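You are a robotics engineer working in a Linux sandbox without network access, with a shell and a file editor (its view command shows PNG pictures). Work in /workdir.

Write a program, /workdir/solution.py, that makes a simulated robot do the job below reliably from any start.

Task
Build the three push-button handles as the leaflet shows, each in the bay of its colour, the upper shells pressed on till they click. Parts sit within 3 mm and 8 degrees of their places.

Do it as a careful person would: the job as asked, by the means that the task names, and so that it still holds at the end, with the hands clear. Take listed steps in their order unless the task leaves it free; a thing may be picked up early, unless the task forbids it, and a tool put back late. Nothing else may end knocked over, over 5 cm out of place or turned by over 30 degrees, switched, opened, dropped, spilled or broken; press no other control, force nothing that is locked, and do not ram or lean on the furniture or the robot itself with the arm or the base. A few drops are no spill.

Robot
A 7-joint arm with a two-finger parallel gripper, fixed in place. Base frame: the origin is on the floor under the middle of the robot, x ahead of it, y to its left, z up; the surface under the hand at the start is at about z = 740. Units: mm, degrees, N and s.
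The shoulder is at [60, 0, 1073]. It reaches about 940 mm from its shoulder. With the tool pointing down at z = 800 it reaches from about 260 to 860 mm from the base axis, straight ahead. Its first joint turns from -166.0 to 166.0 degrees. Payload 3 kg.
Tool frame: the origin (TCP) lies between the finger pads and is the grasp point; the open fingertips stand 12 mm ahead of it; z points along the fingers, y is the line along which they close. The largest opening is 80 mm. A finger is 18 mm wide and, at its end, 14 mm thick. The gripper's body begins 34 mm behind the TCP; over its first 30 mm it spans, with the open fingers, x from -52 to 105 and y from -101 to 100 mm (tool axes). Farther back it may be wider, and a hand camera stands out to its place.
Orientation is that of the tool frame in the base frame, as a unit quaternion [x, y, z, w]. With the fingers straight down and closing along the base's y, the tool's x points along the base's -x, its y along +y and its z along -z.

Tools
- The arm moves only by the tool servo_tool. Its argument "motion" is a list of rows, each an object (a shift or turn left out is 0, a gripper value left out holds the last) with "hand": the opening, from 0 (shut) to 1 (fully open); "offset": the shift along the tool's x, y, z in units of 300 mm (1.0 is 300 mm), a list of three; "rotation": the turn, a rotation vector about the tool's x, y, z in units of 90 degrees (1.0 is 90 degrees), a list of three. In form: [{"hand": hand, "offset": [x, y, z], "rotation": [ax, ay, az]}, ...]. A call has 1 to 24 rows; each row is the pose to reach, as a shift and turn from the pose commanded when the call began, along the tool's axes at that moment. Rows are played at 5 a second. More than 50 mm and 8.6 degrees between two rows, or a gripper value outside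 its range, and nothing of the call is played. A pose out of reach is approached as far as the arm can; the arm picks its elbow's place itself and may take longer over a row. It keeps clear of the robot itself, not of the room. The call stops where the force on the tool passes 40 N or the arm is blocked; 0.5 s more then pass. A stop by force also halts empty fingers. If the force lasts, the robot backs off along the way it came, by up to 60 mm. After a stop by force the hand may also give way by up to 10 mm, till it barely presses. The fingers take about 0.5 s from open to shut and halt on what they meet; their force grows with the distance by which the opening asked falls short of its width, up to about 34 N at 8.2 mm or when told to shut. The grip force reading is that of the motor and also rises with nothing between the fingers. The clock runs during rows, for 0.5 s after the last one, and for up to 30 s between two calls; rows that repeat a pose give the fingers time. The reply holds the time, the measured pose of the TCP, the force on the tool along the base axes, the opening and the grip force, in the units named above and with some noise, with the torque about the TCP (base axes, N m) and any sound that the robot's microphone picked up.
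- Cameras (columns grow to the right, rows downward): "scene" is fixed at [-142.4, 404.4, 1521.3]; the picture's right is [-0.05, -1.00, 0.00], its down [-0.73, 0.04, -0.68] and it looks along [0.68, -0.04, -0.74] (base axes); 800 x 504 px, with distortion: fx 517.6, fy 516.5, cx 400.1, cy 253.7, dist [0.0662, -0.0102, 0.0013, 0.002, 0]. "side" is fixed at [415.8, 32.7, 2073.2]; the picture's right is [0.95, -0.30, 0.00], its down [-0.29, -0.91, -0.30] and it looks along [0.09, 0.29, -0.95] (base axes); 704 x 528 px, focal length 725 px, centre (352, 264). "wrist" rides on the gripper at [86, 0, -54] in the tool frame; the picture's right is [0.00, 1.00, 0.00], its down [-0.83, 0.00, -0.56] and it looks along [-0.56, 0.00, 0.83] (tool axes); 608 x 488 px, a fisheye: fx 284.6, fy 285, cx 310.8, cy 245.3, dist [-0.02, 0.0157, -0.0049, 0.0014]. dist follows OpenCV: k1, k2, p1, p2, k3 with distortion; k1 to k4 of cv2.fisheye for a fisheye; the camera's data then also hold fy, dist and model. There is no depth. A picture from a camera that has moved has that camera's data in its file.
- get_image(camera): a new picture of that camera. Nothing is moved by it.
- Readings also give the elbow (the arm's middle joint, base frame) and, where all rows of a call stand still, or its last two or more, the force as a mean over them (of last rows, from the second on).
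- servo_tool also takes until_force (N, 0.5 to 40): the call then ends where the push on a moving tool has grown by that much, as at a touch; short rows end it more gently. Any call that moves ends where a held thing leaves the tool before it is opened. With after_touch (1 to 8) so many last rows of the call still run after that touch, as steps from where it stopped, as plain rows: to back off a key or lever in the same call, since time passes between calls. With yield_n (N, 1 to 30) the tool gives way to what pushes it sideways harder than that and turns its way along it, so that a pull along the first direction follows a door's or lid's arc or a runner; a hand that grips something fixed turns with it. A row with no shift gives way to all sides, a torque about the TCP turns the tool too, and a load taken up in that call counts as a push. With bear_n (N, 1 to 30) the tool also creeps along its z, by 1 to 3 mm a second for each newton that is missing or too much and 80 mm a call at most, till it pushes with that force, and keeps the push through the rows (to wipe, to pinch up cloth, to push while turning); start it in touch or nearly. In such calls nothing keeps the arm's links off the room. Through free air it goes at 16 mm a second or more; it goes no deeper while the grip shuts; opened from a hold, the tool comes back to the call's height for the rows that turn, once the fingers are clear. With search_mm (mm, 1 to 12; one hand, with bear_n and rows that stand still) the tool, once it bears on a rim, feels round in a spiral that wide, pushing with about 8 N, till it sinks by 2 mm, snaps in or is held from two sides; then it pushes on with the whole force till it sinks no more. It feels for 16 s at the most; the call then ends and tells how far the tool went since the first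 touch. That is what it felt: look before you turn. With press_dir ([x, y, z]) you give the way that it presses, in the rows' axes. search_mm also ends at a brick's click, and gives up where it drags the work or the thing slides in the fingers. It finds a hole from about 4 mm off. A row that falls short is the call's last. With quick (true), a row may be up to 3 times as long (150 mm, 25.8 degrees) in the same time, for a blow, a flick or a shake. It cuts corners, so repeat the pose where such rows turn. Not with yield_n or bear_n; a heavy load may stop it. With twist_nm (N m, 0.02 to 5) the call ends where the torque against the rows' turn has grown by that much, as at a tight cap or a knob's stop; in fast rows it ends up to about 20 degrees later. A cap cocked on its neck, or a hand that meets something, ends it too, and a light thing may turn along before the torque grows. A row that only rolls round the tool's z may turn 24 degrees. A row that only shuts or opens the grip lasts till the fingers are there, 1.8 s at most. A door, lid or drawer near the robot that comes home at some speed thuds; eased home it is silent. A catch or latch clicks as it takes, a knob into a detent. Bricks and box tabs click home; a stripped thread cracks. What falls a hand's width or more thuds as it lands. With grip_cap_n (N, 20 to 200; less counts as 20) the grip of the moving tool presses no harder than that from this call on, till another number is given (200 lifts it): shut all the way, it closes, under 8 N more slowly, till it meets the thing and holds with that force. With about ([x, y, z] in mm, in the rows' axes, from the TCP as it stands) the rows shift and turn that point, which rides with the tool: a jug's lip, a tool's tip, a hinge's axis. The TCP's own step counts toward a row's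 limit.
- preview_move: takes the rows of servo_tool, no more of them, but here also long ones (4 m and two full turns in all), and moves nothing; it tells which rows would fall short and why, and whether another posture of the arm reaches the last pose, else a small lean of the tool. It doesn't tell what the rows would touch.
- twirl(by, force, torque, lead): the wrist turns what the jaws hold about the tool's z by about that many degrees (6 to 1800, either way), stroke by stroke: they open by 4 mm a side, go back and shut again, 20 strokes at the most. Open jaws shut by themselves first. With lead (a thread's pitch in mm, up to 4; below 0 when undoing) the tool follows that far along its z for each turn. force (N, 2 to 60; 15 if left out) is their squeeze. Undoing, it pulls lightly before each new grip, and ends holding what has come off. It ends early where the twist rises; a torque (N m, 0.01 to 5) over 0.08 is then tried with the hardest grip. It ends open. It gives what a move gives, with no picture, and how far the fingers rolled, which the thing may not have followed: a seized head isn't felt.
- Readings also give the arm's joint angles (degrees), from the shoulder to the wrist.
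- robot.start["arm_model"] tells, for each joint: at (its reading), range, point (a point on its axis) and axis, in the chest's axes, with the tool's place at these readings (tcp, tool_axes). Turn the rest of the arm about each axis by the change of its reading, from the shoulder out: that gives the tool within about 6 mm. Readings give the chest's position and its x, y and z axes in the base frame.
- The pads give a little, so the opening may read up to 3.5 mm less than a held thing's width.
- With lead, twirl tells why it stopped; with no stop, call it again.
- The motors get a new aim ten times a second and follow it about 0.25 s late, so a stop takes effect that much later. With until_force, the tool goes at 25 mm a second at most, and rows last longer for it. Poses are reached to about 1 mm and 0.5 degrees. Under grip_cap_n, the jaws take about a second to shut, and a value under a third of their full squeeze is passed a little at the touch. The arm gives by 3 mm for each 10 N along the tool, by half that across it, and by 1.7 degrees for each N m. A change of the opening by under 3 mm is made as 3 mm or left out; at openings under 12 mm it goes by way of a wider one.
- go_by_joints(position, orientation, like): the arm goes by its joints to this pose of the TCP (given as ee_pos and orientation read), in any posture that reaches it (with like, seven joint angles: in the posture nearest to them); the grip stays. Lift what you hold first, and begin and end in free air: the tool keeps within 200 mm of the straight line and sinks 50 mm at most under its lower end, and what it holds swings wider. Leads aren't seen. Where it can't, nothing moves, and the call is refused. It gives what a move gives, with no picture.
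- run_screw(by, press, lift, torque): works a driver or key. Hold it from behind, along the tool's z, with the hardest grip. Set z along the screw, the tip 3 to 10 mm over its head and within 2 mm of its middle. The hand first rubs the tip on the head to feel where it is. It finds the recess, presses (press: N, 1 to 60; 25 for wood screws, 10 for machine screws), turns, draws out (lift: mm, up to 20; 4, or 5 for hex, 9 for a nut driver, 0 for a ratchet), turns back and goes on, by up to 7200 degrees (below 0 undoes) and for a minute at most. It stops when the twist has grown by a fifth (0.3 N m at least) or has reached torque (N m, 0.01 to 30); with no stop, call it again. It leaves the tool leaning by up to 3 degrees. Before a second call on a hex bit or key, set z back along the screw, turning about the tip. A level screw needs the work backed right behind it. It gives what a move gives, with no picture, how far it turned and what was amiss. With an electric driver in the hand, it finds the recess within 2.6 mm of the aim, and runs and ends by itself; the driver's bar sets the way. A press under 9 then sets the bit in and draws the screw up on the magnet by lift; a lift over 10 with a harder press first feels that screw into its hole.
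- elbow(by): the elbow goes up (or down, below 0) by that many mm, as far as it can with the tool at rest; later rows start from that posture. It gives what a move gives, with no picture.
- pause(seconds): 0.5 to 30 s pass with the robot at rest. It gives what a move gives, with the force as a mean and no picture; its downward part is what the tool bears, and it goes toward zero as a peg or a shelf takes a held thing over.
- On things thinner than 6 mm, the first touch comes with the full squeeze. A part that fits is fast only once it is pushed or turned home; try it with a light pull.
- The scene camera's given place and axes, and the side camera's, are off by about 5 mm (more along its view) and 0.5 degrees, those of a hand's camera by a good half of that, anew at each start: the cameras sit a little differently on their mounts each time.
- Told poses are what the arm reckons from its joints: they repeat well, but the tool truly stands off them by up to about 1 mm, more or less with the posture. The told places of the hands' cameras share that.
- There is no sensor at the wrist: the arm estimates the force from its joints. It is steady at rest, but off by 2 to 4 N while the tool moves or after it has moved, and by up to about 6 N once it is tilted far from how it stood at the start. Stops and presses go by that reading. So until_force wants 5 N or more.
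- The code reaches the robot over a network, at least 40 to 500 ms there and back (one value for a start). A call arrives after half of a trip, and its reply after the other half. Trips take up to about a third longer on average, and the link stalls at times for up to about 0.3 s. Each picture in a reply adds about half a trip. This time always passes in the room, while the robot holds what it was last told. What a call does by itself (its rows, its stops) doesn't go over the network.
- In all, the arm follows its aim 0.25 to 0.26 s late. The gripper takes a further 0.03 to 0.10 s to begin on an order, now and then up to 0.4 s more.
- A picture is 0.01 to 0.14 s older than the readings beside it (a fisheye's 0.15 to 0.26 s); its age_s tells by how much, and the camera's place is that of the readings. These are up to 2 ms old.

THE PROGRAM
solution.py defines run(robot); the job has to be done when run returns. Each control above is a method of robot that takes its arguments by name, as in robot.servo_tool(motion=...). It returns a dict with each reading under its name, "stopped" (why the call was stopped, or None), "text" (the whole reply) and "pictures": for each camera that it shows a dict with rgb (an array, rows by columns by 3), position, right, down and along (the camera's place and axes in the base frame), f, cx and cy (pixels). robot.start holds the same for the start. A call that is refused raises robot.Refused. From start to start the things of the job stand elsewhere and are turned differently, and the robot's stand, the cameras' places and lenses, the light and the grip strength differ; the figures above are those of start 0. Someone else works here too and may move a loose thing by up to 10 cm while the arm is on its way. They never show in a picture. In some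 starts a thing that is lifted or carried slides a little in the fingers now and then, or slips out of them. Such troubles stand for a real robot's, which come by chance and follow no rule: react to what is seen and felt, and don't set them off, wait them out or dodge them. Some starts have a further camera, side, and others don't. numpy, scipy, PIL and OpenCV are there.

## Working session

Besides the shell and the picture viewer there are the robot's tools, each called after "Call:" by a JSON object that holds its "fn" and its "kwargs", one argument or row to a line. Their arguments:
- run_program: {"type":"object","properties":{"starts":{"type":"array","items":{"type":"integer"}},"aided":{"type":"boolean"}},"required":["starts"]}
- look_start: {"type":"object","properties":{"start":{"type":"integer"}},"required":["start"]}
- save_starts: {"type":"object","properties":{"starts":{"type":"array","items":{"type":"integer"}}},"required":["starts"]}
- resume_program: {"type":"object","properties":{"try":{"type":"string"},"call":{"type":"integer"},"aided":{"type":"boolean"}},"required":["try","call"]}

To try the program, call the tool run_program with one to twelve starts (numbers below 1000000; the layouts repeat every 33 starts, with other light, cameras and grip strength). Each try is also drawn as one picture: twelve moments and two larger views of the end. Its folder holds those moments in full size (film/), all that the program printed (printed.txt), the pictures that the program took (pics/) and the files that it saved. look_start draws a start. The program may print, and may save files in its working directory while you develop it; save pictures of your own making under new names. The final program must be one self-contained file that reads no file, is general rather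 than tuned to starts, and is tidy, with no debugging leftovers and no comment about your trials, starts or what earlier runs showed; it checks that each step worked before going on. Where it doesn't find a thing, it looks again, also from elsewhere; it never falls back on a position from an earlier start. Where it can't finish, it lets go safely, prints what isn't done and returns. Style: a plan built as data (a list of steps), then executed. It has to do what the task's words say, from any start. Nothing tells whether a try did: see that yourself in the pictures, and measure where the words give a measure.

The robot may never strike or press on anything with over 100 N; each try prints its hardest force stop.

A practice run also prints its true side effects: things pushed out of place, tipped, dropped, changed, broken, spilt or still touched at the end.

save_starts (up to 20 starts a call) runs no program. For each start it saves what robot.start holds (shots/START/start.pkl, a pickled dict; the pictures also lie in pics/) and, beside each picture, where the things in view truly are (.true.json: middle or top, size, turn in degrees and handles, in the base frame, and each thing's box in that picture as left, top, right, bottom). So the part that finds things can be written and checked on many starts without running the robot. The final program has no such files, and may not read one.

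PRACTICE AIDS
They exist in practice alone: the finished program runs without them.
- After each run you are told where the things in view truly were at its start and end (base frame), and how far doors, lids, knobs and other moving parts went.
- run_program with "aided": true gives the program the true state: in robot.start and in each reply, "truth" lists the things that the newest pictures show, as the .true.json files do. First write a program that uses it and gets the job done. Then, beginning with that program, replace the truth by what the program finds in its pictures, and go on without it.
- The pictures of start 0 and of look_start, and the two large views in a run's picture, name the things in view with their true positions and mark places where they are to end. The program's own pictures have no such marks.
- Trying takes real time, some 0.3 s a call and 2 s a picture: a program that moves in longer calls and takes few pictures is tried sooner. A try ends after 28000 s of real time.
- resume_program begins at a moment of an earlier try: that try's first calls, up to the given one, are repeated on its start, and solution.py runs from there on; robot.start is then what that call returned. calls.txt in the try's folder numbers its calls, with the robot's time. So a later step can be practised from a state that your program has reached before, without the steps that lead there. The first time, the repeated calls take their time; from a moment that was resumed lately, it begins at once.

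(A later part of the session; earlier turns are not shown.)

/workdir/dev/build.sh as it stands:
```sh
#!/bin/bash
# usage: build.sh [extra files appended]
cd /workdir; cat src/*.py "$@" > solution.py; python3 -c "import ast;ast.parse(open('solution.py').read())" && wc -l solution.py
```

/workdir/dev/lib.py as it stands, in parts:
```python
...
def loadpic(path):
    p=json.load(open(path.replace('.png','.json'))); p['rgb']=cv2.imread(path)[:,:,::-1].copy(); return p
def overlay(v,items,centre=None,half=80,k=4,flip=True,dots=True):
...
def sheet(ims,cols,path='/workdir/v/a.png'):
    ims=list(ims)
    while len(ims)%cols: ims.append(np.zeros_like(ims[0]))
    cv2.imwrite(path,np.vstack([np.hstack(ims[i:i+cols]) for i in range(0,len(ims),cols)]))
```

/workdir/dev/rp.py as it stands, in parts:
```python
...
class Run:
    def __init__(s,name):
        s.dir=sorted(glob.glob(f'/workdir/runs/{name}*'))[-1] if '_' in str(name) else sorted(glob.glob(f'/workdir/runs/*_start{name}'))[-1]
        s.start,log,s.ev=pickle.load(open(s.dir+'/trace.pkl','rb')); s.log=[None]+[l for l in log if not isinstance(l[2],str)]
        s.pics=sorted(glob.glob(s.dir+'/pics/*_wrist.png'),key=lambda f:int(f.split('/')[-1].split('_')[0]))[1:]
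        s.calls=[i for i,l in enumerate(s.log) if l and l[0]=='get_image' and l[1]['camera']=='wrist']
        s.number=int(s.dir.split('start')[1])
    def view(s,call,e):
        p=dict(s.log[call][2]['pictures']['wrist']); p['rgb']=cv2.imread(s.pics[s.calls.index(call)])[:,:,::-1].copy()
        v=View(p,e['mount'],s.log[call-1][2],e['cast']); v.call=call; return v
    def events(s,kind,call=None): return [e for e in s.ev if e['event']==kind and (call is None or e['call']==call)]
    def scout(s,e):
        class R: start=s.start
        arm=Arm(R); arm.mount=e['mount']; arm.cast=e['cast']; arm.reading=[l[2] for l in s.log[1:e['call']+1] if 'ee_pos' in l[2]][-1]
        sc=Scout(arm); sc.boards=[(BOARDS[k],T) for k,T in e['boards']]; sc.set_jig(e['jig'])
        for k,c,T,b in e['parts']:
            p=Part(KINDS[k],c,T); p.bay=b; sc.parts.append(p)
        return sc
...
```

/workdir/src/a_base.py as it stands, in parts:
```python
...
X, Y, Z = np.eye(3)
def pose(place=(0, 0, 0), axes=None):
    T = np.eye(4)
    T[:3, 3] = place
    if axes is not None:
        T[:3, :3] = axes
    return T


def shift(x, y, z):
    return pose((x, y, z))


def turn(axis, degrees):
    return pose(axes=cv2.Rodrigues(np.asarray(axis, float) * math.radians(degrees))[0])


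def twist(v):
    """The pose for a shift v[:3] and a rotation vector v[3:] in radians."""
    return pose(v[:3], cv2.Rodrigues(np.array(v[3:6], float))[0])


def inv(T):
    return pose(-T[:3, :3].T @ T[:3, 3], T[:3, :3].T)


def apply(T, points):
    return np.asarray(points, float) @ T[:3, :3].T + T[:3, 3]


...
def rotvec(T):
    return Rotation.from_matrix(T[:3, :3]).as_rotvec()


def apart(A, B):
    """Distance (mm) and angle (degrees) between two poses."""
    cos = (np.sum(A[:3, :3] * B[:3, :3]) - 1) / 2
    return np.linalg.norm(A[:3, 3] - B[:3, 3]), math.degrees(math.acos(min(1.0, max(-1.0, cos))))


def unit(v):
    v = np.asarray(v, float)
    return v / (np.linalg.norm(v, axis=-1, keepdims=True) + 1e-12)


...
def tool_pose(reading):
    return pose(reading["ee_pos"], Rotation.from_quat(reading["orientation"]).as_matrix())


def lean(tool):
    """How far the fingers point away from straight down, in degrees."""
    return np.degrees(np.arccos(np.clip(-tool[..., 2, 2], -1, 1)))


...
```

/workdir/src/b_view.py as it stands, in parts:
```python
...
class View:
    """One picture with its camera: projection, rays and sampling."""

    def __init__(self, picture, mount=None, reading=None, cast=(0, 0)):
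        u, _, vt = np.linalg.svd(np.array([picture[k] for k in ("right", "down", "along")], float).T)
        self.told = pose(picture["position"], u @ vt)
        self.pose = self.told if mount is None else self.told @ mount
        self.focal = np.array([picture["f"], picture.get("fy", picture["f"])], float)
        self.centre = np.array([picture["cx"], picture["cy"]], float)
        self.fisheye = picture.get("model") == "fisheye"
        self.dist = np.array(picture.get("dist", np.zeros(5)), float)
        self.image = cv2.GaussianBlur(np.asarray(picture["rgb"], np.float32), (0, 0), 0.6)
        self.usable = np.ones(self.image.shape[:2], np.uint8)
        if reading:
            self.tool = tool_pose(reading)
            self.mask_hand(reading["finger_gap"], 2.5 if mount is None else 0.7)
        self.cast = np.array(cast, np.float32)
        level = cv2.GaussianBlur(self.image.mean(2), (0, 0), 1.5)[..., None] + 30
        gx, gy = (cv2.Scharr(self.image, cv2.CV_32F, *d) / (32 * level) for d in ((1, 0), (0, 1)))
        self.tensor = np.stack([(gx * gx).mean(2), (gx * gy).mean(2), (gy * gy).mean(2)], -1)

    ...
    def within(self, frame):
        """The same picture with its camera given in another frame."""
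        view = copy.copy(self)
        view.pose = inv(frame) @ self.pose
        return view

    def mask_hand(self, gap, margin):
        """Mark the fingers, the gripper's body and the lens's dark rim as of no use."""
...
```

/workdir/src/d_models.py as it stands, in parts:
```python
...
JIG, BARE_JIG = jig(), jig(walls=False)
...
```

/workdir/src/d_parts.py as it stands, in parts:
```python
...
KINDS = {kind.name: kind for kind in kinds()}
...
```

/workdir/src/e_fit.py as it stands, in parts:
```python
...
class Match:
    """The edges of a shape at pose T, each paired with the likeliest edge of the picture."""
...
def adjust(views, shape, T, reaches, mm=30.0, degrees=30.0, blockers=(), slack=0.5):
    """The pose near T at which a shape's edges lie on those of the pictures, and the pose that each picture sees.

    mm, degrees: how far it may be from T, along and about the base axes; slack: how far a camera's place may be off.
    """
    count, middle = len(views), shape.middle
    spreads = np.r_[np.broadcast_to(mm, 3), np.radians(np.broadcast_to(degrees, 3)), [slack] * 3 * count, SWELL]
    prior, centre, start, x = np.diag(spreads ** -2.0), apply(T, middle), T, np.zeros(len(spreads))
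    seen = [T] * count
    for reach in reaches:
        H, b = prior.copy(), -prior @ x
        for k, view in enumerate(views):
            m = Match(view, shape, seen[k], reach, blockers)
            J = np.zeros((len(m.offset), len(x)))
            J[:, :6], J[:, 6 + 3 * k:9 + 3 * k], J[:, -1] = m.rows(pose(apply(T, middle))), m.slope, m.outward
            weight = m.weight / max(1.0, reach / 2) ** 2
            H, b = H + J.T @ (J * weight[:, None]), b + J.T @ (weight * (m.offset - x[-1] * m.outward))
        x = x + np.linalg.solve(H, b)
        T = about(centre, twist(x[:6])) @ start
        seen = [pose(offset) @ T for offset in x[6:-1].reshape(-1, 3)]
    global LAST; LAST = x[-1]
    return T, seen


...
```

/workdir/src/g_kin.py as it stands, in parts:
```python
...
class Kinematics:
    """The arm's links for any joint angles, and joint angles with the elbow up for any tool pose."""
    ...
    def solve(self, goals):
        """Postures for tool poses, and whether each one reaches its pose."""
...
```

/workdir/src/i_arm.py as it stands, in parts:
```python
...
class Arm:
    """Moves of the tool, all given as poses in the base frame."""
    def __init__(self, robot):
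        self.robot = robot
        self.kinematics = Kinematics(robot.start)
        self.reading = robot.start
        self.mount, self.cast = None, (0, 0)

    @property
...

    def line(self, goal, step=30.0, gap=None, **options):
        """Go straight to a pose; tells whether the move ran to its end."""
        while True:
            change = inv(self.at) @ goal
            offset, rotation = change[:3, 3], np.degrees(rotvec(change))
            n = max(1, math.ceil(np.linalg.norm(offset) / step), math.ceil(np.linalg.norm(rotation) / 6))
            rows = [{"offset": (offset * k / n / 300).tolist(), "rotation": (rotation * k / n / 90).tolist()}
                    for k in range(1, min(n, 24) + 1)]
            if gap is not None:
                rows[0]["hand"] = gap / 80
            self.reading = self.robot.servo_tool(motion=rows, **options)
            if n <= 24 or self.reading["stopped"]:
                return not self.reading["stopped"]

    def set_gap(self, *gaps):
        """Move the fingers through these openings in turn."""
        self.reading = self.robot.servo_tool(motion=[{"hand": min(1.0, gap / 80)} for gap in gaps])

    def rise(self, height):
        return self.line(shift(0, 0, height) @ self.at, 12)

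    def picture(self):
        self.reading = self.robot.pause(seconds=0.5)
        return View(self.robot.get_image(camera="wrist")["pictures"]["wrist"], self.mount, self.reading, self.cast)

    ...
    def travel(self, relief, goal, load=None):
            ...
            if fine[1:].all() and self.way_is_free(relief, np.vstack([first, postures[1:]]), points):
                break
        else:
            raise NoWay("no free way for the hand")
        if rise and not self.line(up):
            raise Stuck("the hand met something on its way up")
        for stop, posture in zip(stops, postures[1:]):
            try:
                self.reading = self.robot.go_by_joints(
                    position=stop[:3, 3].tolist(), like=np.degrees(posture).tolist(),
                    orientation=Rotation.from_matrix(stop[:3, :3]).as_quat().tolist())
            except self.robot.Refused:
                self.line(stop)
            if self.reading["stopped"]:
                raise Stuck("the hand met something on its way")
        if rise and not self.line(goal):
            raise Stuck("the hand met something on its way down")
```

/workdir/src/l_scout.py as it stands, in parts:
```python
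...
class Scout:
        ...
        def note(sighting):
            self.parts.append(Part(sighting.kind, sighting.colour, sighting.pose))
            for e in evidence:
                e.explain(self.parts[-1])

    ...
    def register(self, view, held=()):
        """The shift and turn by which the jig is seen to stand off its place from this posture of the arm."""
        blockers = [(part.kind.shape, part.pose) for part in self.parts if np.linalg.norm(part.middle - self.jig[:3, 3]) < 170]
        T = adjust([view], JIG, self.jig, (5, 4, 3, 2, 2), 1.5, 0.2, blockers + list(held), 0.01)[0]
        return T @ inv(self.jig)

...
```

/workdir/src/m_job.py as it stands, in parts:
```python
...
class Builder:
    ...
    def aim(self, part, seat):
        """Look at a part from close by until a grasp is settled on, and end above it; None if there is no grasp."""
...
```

```bash
cd /workdir && cat > dev/t18.py <<'E'
from rp import *
r=Run(sys.argv[1]); st=dict(r.start); K=Kinematics(st); C=None; rows=[]; qprev=None
for c in range(1,len(r.log)):
    n,k,o=r.log[c]
    if 'ee_pos' not in o: continue
    A=tool_pose(o); q=np.radians(o['joint angles'])
    if n=='go_by_joints': C=pose(k['position'],Rotation.from_quat(k['orientation']).as_matrix())
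    elif n=='servo_tool' and C is not None:
        m=k['motion'][-1]; C=C@twist(np.r_[np.array(m.get('offset',(0,0,0)))*300,np.radians(np.array(m.get('rotation',(0,0,0)))*90)])
    if o['stopped']: C=None
    if C is not None and int(sys.argv[2])<=c<=int(sys.argv[3]):
        rad=unit(A[:3,3]*(1,1,0)); F=np.array([rad,np.cross(Z,rad),Z])
        e=np.r_[F@(A[:3,3]-C[:3,3]),np.degrees(F@rotvec(A@inv(C)))]
        print(c,n[:5],len(k.get('motion',[])),'move',(F@(C[:3,3]-Cp[:3,3])).round(1) if Cp is not None else '', 'err',e[:3],e[3:],'dq',np.degrees(q-qprev).round(1))
    qprev=q; Cp=C
E
cd dev; python3 t18.py 011_start0 376 397; python3 t18.py 011_start0 165 177;  python3 t18.py 011_start0 465 476
```

```text
376 pause 0 move [0. 0. 0.] err [-0.7   0.22  0.1 ] [-0.13  0.19  0.09] dq [ 0.   0.   0.   0.   0.   0.  -0.1]
378 servo 1 move [0. 0. 0.] err [-0.26 -0.03  0.3 ] [-0.13  0.19  0.09] dq [ 0.   0.1  0.  -0.3  0.   0.1  0. ]
379 go_by 0 move [-21.9  85.5 -13.7] err [ 0.21 -0.08  0.6 ] [-0.24 -0.08  0.21] dq [  5.5  -4.3   1.4  10.4  -1.5  -6.2 -26.9]
380 pause 0 move [0. 0. 0.] err [ 0.28 -0.01 -0.3 ] [-0.16 -0.   -0.02] dq [ 0.   0.1  0.  -0.2  0.   0.   0.1]
382 servo 1 move [-0.4 -0.4  1.6] err [-0.01 -0.28  0.11] [-0.32 -0.   -0.03] dq [ 0.  -0.4  0.   0.5  0.   0.  -0.1]
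383 servo 3 move [  0.3   0.4 -14.4] err [ 0.49 -0.02 -0.2 ] [-0.    0.32 -0.04] dq [-0.2  2.   0.2 -1.5  0.2 -0.2 -0.2]
384 servo 4 move [ -0.4  -0.3 -11.7] err [ 0.42 -0.17  0.61] [ 0.16 -0.16 -0.05] dq [ 0.   0.8  0.   0.5 -0.1 -2.   0.1]
385 servo 4 move [0. 0. 0.] err [ 0.41 -0.31  0.51] [ 0.16 -0.16 -0.05] dq [0. 0. 0. 0. 0. 0. 0.]
386 servo 4 move [ 0.1  0.1 36. ] err [-0.26 -0.54 -0.39] [ 0.16 -0.16 -0.05] dq [ 0.  -4.1  0.   2.   0.   2.1  0. ]
387 servo 1 move [ 0.1  0.1 25. ] err [0.47 0.29 0.01] [ 0.16 -0.16 -0.05] dq [ 0.  -2.5  0.1  0.7  0.   1.8  0.1]
388 go_by 0 move [-90.9 -50.1   4.1] err [-0.39  0.17  0.25] [-0.15 -0.07 -0.31] dq [  -6.3  -17.1    3.1   30.4   -3.3  -12.9 -222.5]
389 servo 1 move [  0.4  -0.1 -25.2] err [-0.1 -0.2  0.3] [-0.07  0.15 -0.11] dq [-0.5  3.1  0.4 -0.9 -0.3 -1.8 -0.5]
390 pause 0 move [0. 0. 0.] err [-0.25 -0.07  0.2 ] [-0.03  0.25 -0.11] dq [0.  0.  0.  0.  0.  0.1 0. ]
392 servo 2 move [ 1.2 -0.2 -7.7] err [-0.11 -0.5  -0.38] [-0.11 -0.14  0.01] dq [ 1.8  1.2 -1.9 -1.   0.6  0.1  0.2]
393 servo 1 move [-0.2  0.4 -2.4] err [0.38 0.56 0.34] [ 0.18 -0.18  0.13] dq [-0.2  0.3  0.3 -0.4  0.3  0.3 -0.2]
394 servo 11 move [ -0.5  -1.1 -21.2] err [0.76 0.34 2.76] [ 0.04 -0.06  0.36] dq [ 0.   2.3  0.  -0.8 -0.7 -1.2  0.4]
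395 servo 3 move [0. 0. 0.] err [ 0.41  0.26 -0.04] [ 0.14 -0.1  -0.11] dq [ 0.   0.3 -0.1  0.1  0.  -0.4  0.3]
396 servo 3 move [ 0.1  0.1 36. ] err [-0.21  0.01 -0.04] [ 0.14 -0.1  -0.11] dq [-0.6 -4.3  0.8  1.4 -0.3  2.9  0.2]
397 pause 0 move [0. 0. 0.] err [ 0.08 -0.12  0.06] [ 0.14 -0.1  -0.11] dq [ 0.   0.  -0.1 -0.1  0.   0.   0. ]
165 servo 3 move [ -0.6  -0.2 -14. ] err [ 0.09 -0.26  0.07] [-0.14 -0.32 -0.23] dq [-0.2  2.3  0.  -0.5 -0.4 -1.8  0.3]
166 servo 4 move [  0.3   0.6 -11.8] err [ 0.13 -0.5   0.35] [ 0.21 -0.1  -0.31] dq [-0.7  1.9  0.7 -0.8  0.1 -1.  -0.4]
167 servo 4 move [0. 0. 0.] err [-0.16 -0.49  0.15] [ 0.21 -0.1  -0.31] dq [0.  0.  0.  0.  0.  0.1 0. ]
168 servo 4 move [ 0.1  0.1 36. ] err [-0.47 -0.04  0.45] [ 0.21 -0.1  -0.31] dq [-1.  -6.   1.   1.7 -0.2  4.3  0.2]
169 go_by 0 move [169.8 -43.9 -11.2] err [-0.36  0.4  -0.31] [-0.11  0.04  0.34] dq [ -3.2  19.9  -2.7 -36.1   1.8  16.1 174.2]
170 pause 0 move [0. 0. 0.] err [-0.36  0.4  -0.11] [-0.11  0.04  0.34] dq [ 0.  -0.1  0.   0.   0.   0.   0. ]
172 servo 2 move [-0.1 -0.3 -7.7] err [-0.02 -0.62 -0.05] [-0.18 -0.13  0.16] dq [ 0.   1.  -0.1 -0.3  0.2 -0.7  0.7]
173 servo 1 move [-0.3  1.  -3.1] err [-0.23 -0.16 -0.3 ] [ 0.02  0.09 -0.02] dq [-0.2  0.4  0.3 -0.3  0.3  0.3 -0.2]
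174 servo 4 move [ 0.2 -0.5 -6.9] err [ 0.57 -0.36  0.89] [-0.05 -0.09 -0.2 ] dq [ 0.3  0.8 -0.3 -0.1 -0.3 -1.   0.3]
175 servo 3 move [0. 0. 0.] err [-0.01 -0.1   0.29] [-0.09 -0.19 -0.2 ] dq [-0.1  0.   0.   0.2  0.  -0.3  0. ]
176 servo 4 move [ 0.1 -0.1 36. ] err [-0.4  -0.34 -0.61] [-0.09 -0.19 -0.2 ] dq [-0.1 -4.4  0.2  1.5 -0.1  2.9  0.1]
177 pause 0 move [0. 0. 0.] err [-0.33 -0.4  -0.11] [-0.09 -0.19 -0.2 ] dq [ 0.  -0.1  0.   0.   0.   0.   0. ]
465 servo 3 move [-0.1  0.  36. ] err [ 0.07 -0.29  0.62] [0.   0.12 0.06] dq [-0.9 -5.   0.9  1.4  0.   3.6  0. ]
466 servo 1 move [-0.1  0.  25. ] err [-0.69 -0.15  0.02] [0.   0.12 0.06] dq [-0.6 -3.3  0.7  0.7  0.   2.7  0.1]
467 go_by 0 move [137.1 256.4   6.4] err [ 0.1  -0.1  -0.49] [-0.05  0.15  0.2 ] dq [ 29.9  12.   -3.8 -23.1   2.7  10.7 201.7]
468 servo 1 move [ -0.    0.1 -24.5] err [ 0.86 -0.12  0.61] [-0.16  0.2  -0.12] dq [ 0.   2.7  0.  -0.7  0.  -2.1  0.5]
469 pause 0 move [0. 0. 0.] err [ 0.36 -0.17  0.21] [-0.16  0.2   0.03] dq [0.  0.  0.  0.1 0.  0.  0. ]
471 servo 2 move [ 0.3 -0.3 -8.8] err [-0.29 -0.58 -0.14] [ 0.09  0.26 -0.15] dq [-0.1  0.7  0.1  0.7  0.  -2.3 -0.1]
472 servo 1 move [ 0.6  0.4 -2.6] err [-0.16  0.13  0.41] [-0.01 -0.14  0.18] dq [ 0.3  0.3 -0.2  0.  -0.5 -0.6  0. ]
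473 servo 6 move [ -0.2  -0.7 -11.1] err [0.56 0.37 1.86] [ 0.29 -0.23 -0.  ] dq [-0.4  1.3  0.2 -0.8  0.4 -0.3  0. ]
474 servo 3 move [0. 0. 0.] err [-0.12 -0.51  0.26] [ 0.02  0.27 -0.01] dq [ 0.2  0.2 -0.2 -0.2 -0.2  0.6  0.2]
475 servo 4 move [-0.2  0.  36. ] err [-0.02 -0.45  0.26] [ 0.02  0.27 -0.01] dq [-0.1 -4.2  0.2  1.1 -0.1  3.   0.1]
476 pause 0 move [0. 0. 0.] err [ 0.11 -0.6   0.16] [ 0.02  0.27 -0.16] dq [-0.1  0.1  0.  -0.1  0.   0.1  0. ]
```

```bash
cd /workdir && python3 - <<'E'
def sub(p,a,b):
    s=open(p).read(); assert a in s,(p,a); open(p,'w').write(s.replace(a,b))
sub('src/e_fit.py','    global LAST; LAST = x[-1]\n','')
sub('src/i_arm.py','''        self.reading = robot.start
''','''        self.reading, self.aim = robot.start, tool_pose(robot.start)
''')
sub('src/i_arm.py','''    def line(self, goal''','''    def note(self, reading, aim):
        """Take in the reply to a move toward a pose; tells whether the move ran to its end."""
        self.reading = reading
        self.aim = self.at if reading["stopped"] or apart(aim, self.at)[0] > 15 else aim
        return not reading["stopped"]

    def line(self, goal''')
sub('src/i_arm.py','''            change = inv(self.at) @ goal
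''','''            change = inv(self.aim) @ goal
''')
sub('src/i_arm.py','''            rows = [{"offset": (offset * k / n / 300).tolist(), "rotation": (rotation * k / n / 90).tolist()}
                    for k in range(1, min(n, 24) + 1)]
''','''            shares = np.arange(1, min(n, 24) + 1) / n
            rows = [{"offset": (offset * k / 300).tolist(), "rotation": (rotation * k / 90).tolist()} for k in shares]
''')
sub('src/i_arm.py','''            self.reading = self.robot.servo_tool(motion=rows, **options)
            if n <= 24 or self.reading["stopped"]:
                return not self.reading["stopped"]
''','''            aim = self.aim @ twist(np.r_[offset, np.radians(rotation)] * shares[-1])
            ended = self.note(self.robot.servo_tool(motion=rows, **options), aim)
            if n <= 24 or not ended or self.aim is not aim:
                return ended
''')
sub('src/i_arm.py','''        self.reading = self.robot.servo_tool(motion=[{"hand": min(1.0, gap / 80)} for gap in gaps])
''','''        self.note(self.robot.servo_tool(motion=[{"hand": min(1.0, gap / 80)} for gap in gaps]), self.aim)
''')
sub('src/i_arm.py','return self.line(shift(0, 0, height) @ self.at, 12)','return self.line(shift(0, 0, height) @ self.aim, 12)')
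sub('src/i_arm.py','''                self.reading = self.robot.go_by_joints(
                    position=stop[:3, 3].tolist(), like=np.degrees(posture).tolist(),
                    orientation=Rotation.from_matrix(stop[:3, :3]).as_quat().tolist())
''','''                self.note(self.robot.go_by_joints(
                    position=stop[:3, 3].tolist(), like=np.degrees(posture).tolist(),
                    orientation=Rotation.from_matrix(stop[:3, :3]).as_quat().tolist()), stop)
''')
sub('src/i_arm.py','''        self.reading = self.robot.pause(seconds=0.5)
        return View(self.robot.get_image(camera="wrist")["pictures"]["wrist"], self.mount, self.reading, self.cast)''','''        self.reading = self.robot.pause(seconds=0.5)
        return View(self.robot.get_image(camera="wrist")["pictures"]["wrist"], self)''')
sub('src/i_arm.py','''        self.mount, self.cast = None, (0, 0)
''','''        self.tool_from_camera = inv(View(robot.start["pictures"]["wrist"]).told) @ self.aim
        self.mount, self.cast = None, (0, 0)
''')
sub('src/b_view.py','''    """One picture with its camera: projection, rays and sampling."""

    def __init__(self, picture, mount=None, reading=None, cast=(0, 0)):''','''    """One picture with its camera: projection, rays and sampling; arm: given if the camera is the hand's."""

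    def __init__(self, picture, arm=None):''')
sub('src/b_view.py','''        self.pose = self.told if mount is None else self.told @ mount
''','''        self.pose = self.told @ arm.mount if arm and arm.mount is not None else self.told
''')
sub('src/b_view.py','''        if reading:
            self.tool = tool_pose(reading)
            self.mask_hand(reading["finger_gap"], 2.5 if mount is None else 0.7)
        self.cast = np.array(cast, np.float32)
''','''        if arm:
            self.tool = self.told @ arm.tool_from_camera
            self.mask_hand(arm.gap, 2.5 if arm.mount is None else 0.7)
        self.cast = np.array(arm.cast if arm else (0, 0), np.float32)
''')
sub('dev/rp.py',"v=View(p,e['mount'],s.log[call-1][2],e['cast']); v.call=call; return v","a=s.arm; a.mount=e['mount']; a.cast=e['cast']; a.reading=s.log[call-1][2]; v=View(p,a); v.call=call; return v")
sub('dev/rp.py',"        s.number=","        s.start['pictures']={'wrist':loadpic(s.dir+'/pics/000_wrist.png')}\n        class R: start=s.start\n        s.arm=Arm(R)\n        s.number=")
E
cat > dev/p4.py <<'E'

def run(robot):
    robot.start.setdefault('pictures',{})
    class A(Arm):
        def __init__(s,r): s.robot=r; s.reading=r.start; s.aim=tool_pose(r.start)
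    arm=A(robot); J=pose((504.93,469.68,746.9))@turn(Z,45.9); top=arm.at
    def show(tag):
        o=arm.reading; T=inv(J)@arm.at
        odd=[l for l in o['text'].split('\n') if l and l.split(':')[0] not in ('time_s','ee_pos','orientation','wrist_force','mean force','moment','finger_gap','gripper_force','joint angles','elbow','chest position','chest axes') and not l.startswith('joints allow')]
        print(tag,o['time_s'],T[:3,3].round(1),'lean %.1f'%lean(T),(J[:3,:3].T@o['wrist_force']).round(1),o['finger_gap'],[x[:200] for x in odd if 'force on the tool changed' not in x])
    for d in ((0,0),(-1,0),(1,0),(2,0),(3.5,0),(1.5,2.2),(1.5,-2.2)):
        T=pose(J[:3,:3]@np.r_[d,0])@top
        arm.line(T,6); arm.line(shift(0,0,-20.5)@T,2,until_force=6); show(d)
        if (inv(J)@arm.at)[2,3]>32:
            arm.reading=robot.servo_tool(motion=[{}]*2,bear_n=8,search_mm=4); arm.aim=arm.at; show('  search')
        arm.line(pose(np.r_[arm.aim[:2,3],top[2,3]],arm.aim[:3,:3]),5)
E
dev/build.sh dev/p4.py; sed -n 443,447p runs/011_start0/calls.txt
```

```text
1889 solution.py
443 783.1 s get_image
444 784.7 s servo_tool
445 785.8 s servo_tool
446 787.9 s servo_tool
447 789.4 s servo_tool
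```

Call:
{"fn": "resume_program", "kwargs": {
  "try": "011_start0",
  "call": 445
}}

```text
start 0: the program ran to its end; ended at 839 s after 24 calls; force stops 0; side effects: handle catch1 is still touched; picture: runs/012_start0/film.png
truly, at the start (base frame, mm): red lower shell middle [454.0, 350.0, 747.0], turned 175.0 degrees; metal shaft socket middle [473.0, 581.0, 754.0], turned -99.0 degrees; white catch middle [550.0, 578.0, 749.0], turned 93.0 degrees; black push button middle [569.0, 248.0, 750.0], turned -113.0 degrees; yellow lower shell middle [350.0, 384.0, 747.0], turned 137.0 degrees; metal shaft socket middle [630.0, 174.0, 748.0], turned 5.0 degrees; white catch middle [782.0, 217.0, 749.0], turned 107.0 degrees; black push button middle [697.0, 489.0, 750.0], turned 102.0 degrees; teal lower shell middle [264.0, 642.0, 756.0], turned 118.0 degrees; metal shaft socket middle [801.0, 366.0, 748.0], turned -150.0 degrees; white catch middle [634.0, 504.0, 749.0], turned 52.0 degrees; black push button middle [498.0, 478.0, 758.0], turned -4.0 degrees; red upper shell middle [385.0, 631.0, 758.0], turned -137.0 degrees; yellow upper shell middle [216.0, 477.0, 749.0], turned -131.0 degrees; teal upper shell middle [520.0, 652.0, 753.0], turned 133.0 degrees
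truly, at the end (base frame, mm): red lower shell middle [464.0, 517.0, 755.0], turned -45.0 degrees; metal shaft socket middle [491.0, 455.0, 763.0], turned -46.0 degrees; white catch middle [512.0, 476.0, 760.0], turned -45.0 degrees; black push button middle [569.0, 248.0, 750.0], turned -113.0 degrees; yellow lower shell middle [508.0, 473.0, 755.0], turned -45.0 degrees; metal shaft socket middle [446.0, 500.0, 763.0], turned -43.0 degrees; white catch middle [556.0, 434.0, 779.0], turned -44.0 degrees; black push button middle [697.0, 489.0, 750.0], turned 102.0 degrees; teal lower shell middle [552.0, 429.0, 755.0], turned -45.0 degrees; metal shaft socket middle [534.0, 412.0, 763.0], turned -44.0 degrees; white catch middle [468.0, 522.0, 760.0], turned -45.0 degrees; black push button middle [483.0, 230.0, 750.0], turned 6.0 degrees; red upper shell middle [385.0, 631.0, 758.0], turned -137.0 degrees; yellow upper shell middle [216.0, 477.0, 749.0], turned -131.0 degrees; teal upper shell middle [520.0, 652.0, 753.0], turned 133.0 degrees; button board middle [665.0, 325.0, 749.0], turned -45.0 degrees
(0, 0) 788.7 [ 13.  -63.1  46.9] lean 0.6 [ 1.6 -0.   2.1] 15.1 []
  search 792.1 [ 16.8 -62.3  38.4] lean 0.7 [-0.4  0.3  2.8] 15.1 ['the tool went since the first touch: [2.3, 3.2, -7.9]', 'stopped in row 2: it sank and bears again, or is held from two sides; the commanded pose is now the measured one']
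(-1, 0) 798.0 [ 11.9 -62.9  30.3] lean 0.7 [1.3 1.4 4.2] 15.1 []
(1, 0) 804.2 [ 13.  -63.   30.4] lean 0.6 [-0.8 -0.2  1.3] 15.1 []
(2, 0) 810.3 [ 13.4 -63.2  30.7] lean 1.2 [0.4 0.5 1.3] 15.1 []
(3.5, 0) 815.6 [ 16.7 -62.9  38.4] lean 0.9 [-0.6 -0.1  0.9] 15.1 []
  search 820.3 [ 12.9 -61.3  30.5] lean 0.7 [-0.1 -0.8  1.4] 15.1 ['the tool went since the first touch: [-3.4, -1.4, -7.9]', 'stopped in row 2: it sank and bears again, or is held from two sides; the commanded pose is now the measured one']
(1.5, 2.2) 826.4 [ 13.2 -61.3  30.6] lean 1.0 [ 0.3 -0.1  1.5] 15.1 []
(1.5, -2.2) 831.8 [ 14.2 -64.8  38.5] lean 0.8 [0.2 0.4 1.8] 15.1 []
  search 836.8 [ 12.9 -61.7  30.2] lean 0.7 [0.6 0.7 0.9] 15.1 ['the tool went since the first touch: [-3.1, 1.1, -8.0]', 'stopped in row 2: it sank and bears again, or is held from two sides; the commanded pose is now the measured one']
```

```bash
cd /workdir && cat > dev/t19.py <<'E'
from rp import *
r=Run(sys.argv[1]); e=r.events('identify')[0]; e0=dict(e,mount=None)
cal=[r.view(c,e0) for c in r.calls[:7]]; sur=[r.view(c,e0) for c in r.calls[7:22]]
def calibrate2(views,T,mount,reaches,mm,deg):
    prior=np.diag([1e-1]*3+[1e4]*3+[1e-3]*6); loose=np.diag(np.r_[[mm]*3,[np.radians(deg)]*3]**-2.)
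    own=np.zeros((len(views),6))
    for reach in reaches:
        H,b,kept=prior.copy(),np.zeros(12),[]
        for k,view in enumerate(views):
            view.pose=view.told@mount@twist(own[k])
            m=Match(view,JIG if reach<3 else BARE_JIG,T,reach)
            J=np.c_[-m.rows(view.pose),m.rows(T)]; w=m.weight/max(1,reach/2)**2
            Hk,bk=J.T@(J*w[:,None]),J.T@(w*m.offset)
            S=np.linalg.inv(Hk[:6,:6]+loose); bu=bk[:6]-loose@own[k]
            H,b=H+Hk-Hk[:,:6]@S@Hk[:6],b+bk-Hk[:,:6]@S@bu; kept.append((S,bu,Hk[:6]))
        step=np.linalg.solve(H,b)
        own+=[S@(bu-Hu@step) for S,bu,Hu in kept]
        mount,T=mount@twist(step[:6]),T@twist(step[6:])
    return mount,T,own,np.sqrt(np.diag(np.linalg.inv(H)))
ms=r.events('measure'); hs=r.events('hold')
def judge(tag,mount,T):
    D=[];Y=[]
    for q in ms[:8]:
        q=dict(q,mount=mount,jig=T); sc=r.scout(q); sc.jig=T; V=[r.view(c,q) for c in q['views']]
        d=[apply(sc.register(v),T[:3,3])-T[:3,3] for v in V]; D.append(V[0].tool[:3,:3].T@(d[1]-d[0]))
    for h in hs:
        if h['part'] in('lower','upper'):
            v=r.view(h['views'][0],dict(h,mount=mount)); sh=KINDS[h['part']].shape
            A=adjust([v.within(v.tool)],sh,inv(h['before']),(5,4,3,2,2),(1,1,.5),2,slack=.01)[0]; Y.append(np.r_[apply(A,sh.middle)[1],np.degrees(rotvec(A@h['before']))[[0,2]]])
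    R=inv(r.arm.tool_from_camera)[:3,:3]
    print(tag,'mount',R@mount[:3,3],np.degrees(R@rotvec(mount)),'z %.2f'%T[2,3],'diff',np.mean(D,0),'hold y,rx,rz',np.median(Y,0))
judge('old',e['mount'],e['jig'])
J=e['jig']
near=[v for v in sur if np.linalg.norm(v.eye-J[:3,3])<300]
print(len(near))
for tag,V in (('cal',cal),('all',cal+near)):
  for mm,deg in ((0.4,0.05),(0.4,0.15),(0.8,0.1)):
    m,T,own,sd=calibrate2(V,J,e['mount'],(6,5,4,3,2.5,2,2,2),mm,deg); judge(f'{tag} {mm} {deg}',m,T)
  print(sd[:3],np.degrees(sd[3:6]),own[:,:3].std(0),np.degrees(own[:,3:].std(0)))
E
cd dev; python3 t19.py 011_start0
```

```text
old mount [-1.89 -3.67  1.1 ] [-0.21 -0.33 -1.12] z 747.10 diff [-0.7  -1.17  0.23] hold y,rx,rz [ 0.03  0.32 -0.53]
6
cal 0.4 0.05 mount [-1.81 -2.39  1.06] [-0.14 -0.35 -0.28] z 747.18 diff [-0.42  0.01  0.32] hold y,rx,rz [-0.02  0.38  0.26]
cal 0.4 0.15 mount [-1.87 -2.2   0.83] [-0.14 -0.34 -0.12] z 747.41 diff [-0.37  0.25  0.31] hold y,rx,rz [-0.04  0.35  0.41]
cal 0.8 0.1 mount [-1.89 -2.32  0.86] [-0.14 -0.33 -0.21] z 747.36 diff [-0.4   0.11  0.3 ] hold y,rx,rz [-0.03  0.4   0.32]
[0.39 0.75 0.91] [0.04 0.11 0.13] [0.31 0.39 0.15] [0.09 0.06 0.05]
all 0.4 0.05 mount [-1.87 -2.31  1.  ] [-0.12 -0.33 -0.25] z 747.26 diff [-0.4   0.06  0.3 ] hold y,rx,rz [0.01 0.4  0.28]
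all 0.4 0.15 mount [-1.96 -2.35  0.74] [-0.16 -0.3  -0.25] z 747.55 diff [-0.39  0.06  0.26] hold y,rx,rz [0.03 0.29 0.29]
all 0.8 0.1 mount [-1.92 -2.27  0.87] [-0.12 -0.33 -0.22] z 747.43 diff [-0.4   0.1   0.29] hold y,rx,rz [0.01 0.41 0.31]
[0.31 0.7  0.9 ] [0.04 0.07 0.09] [0.27 0.33 0.57] [0.09 0.07 0.04]
```

```bash
cd /workdir && cat > dev/t20.py <<'E'
from rp import *
r=Run(sys.argv[1]); ims=[]
for c in map(int,sys.argv[2:]):
    h=r.events('hold',c)[0]; v=r.view(h['views'][0],h); k=KINDS[h['part']]
    ims.append(overlay(v,[(k.shape,v.tool@inv(h['after']))],half=120 if k.is_shell else 60,k=1.6 if k.is_shell else 3.2))
sheet(ims,4)
E
cd dev; python3 t20.py 011_start0 547 577 146 242 339 364 443 520
```

```text
(no output)
```

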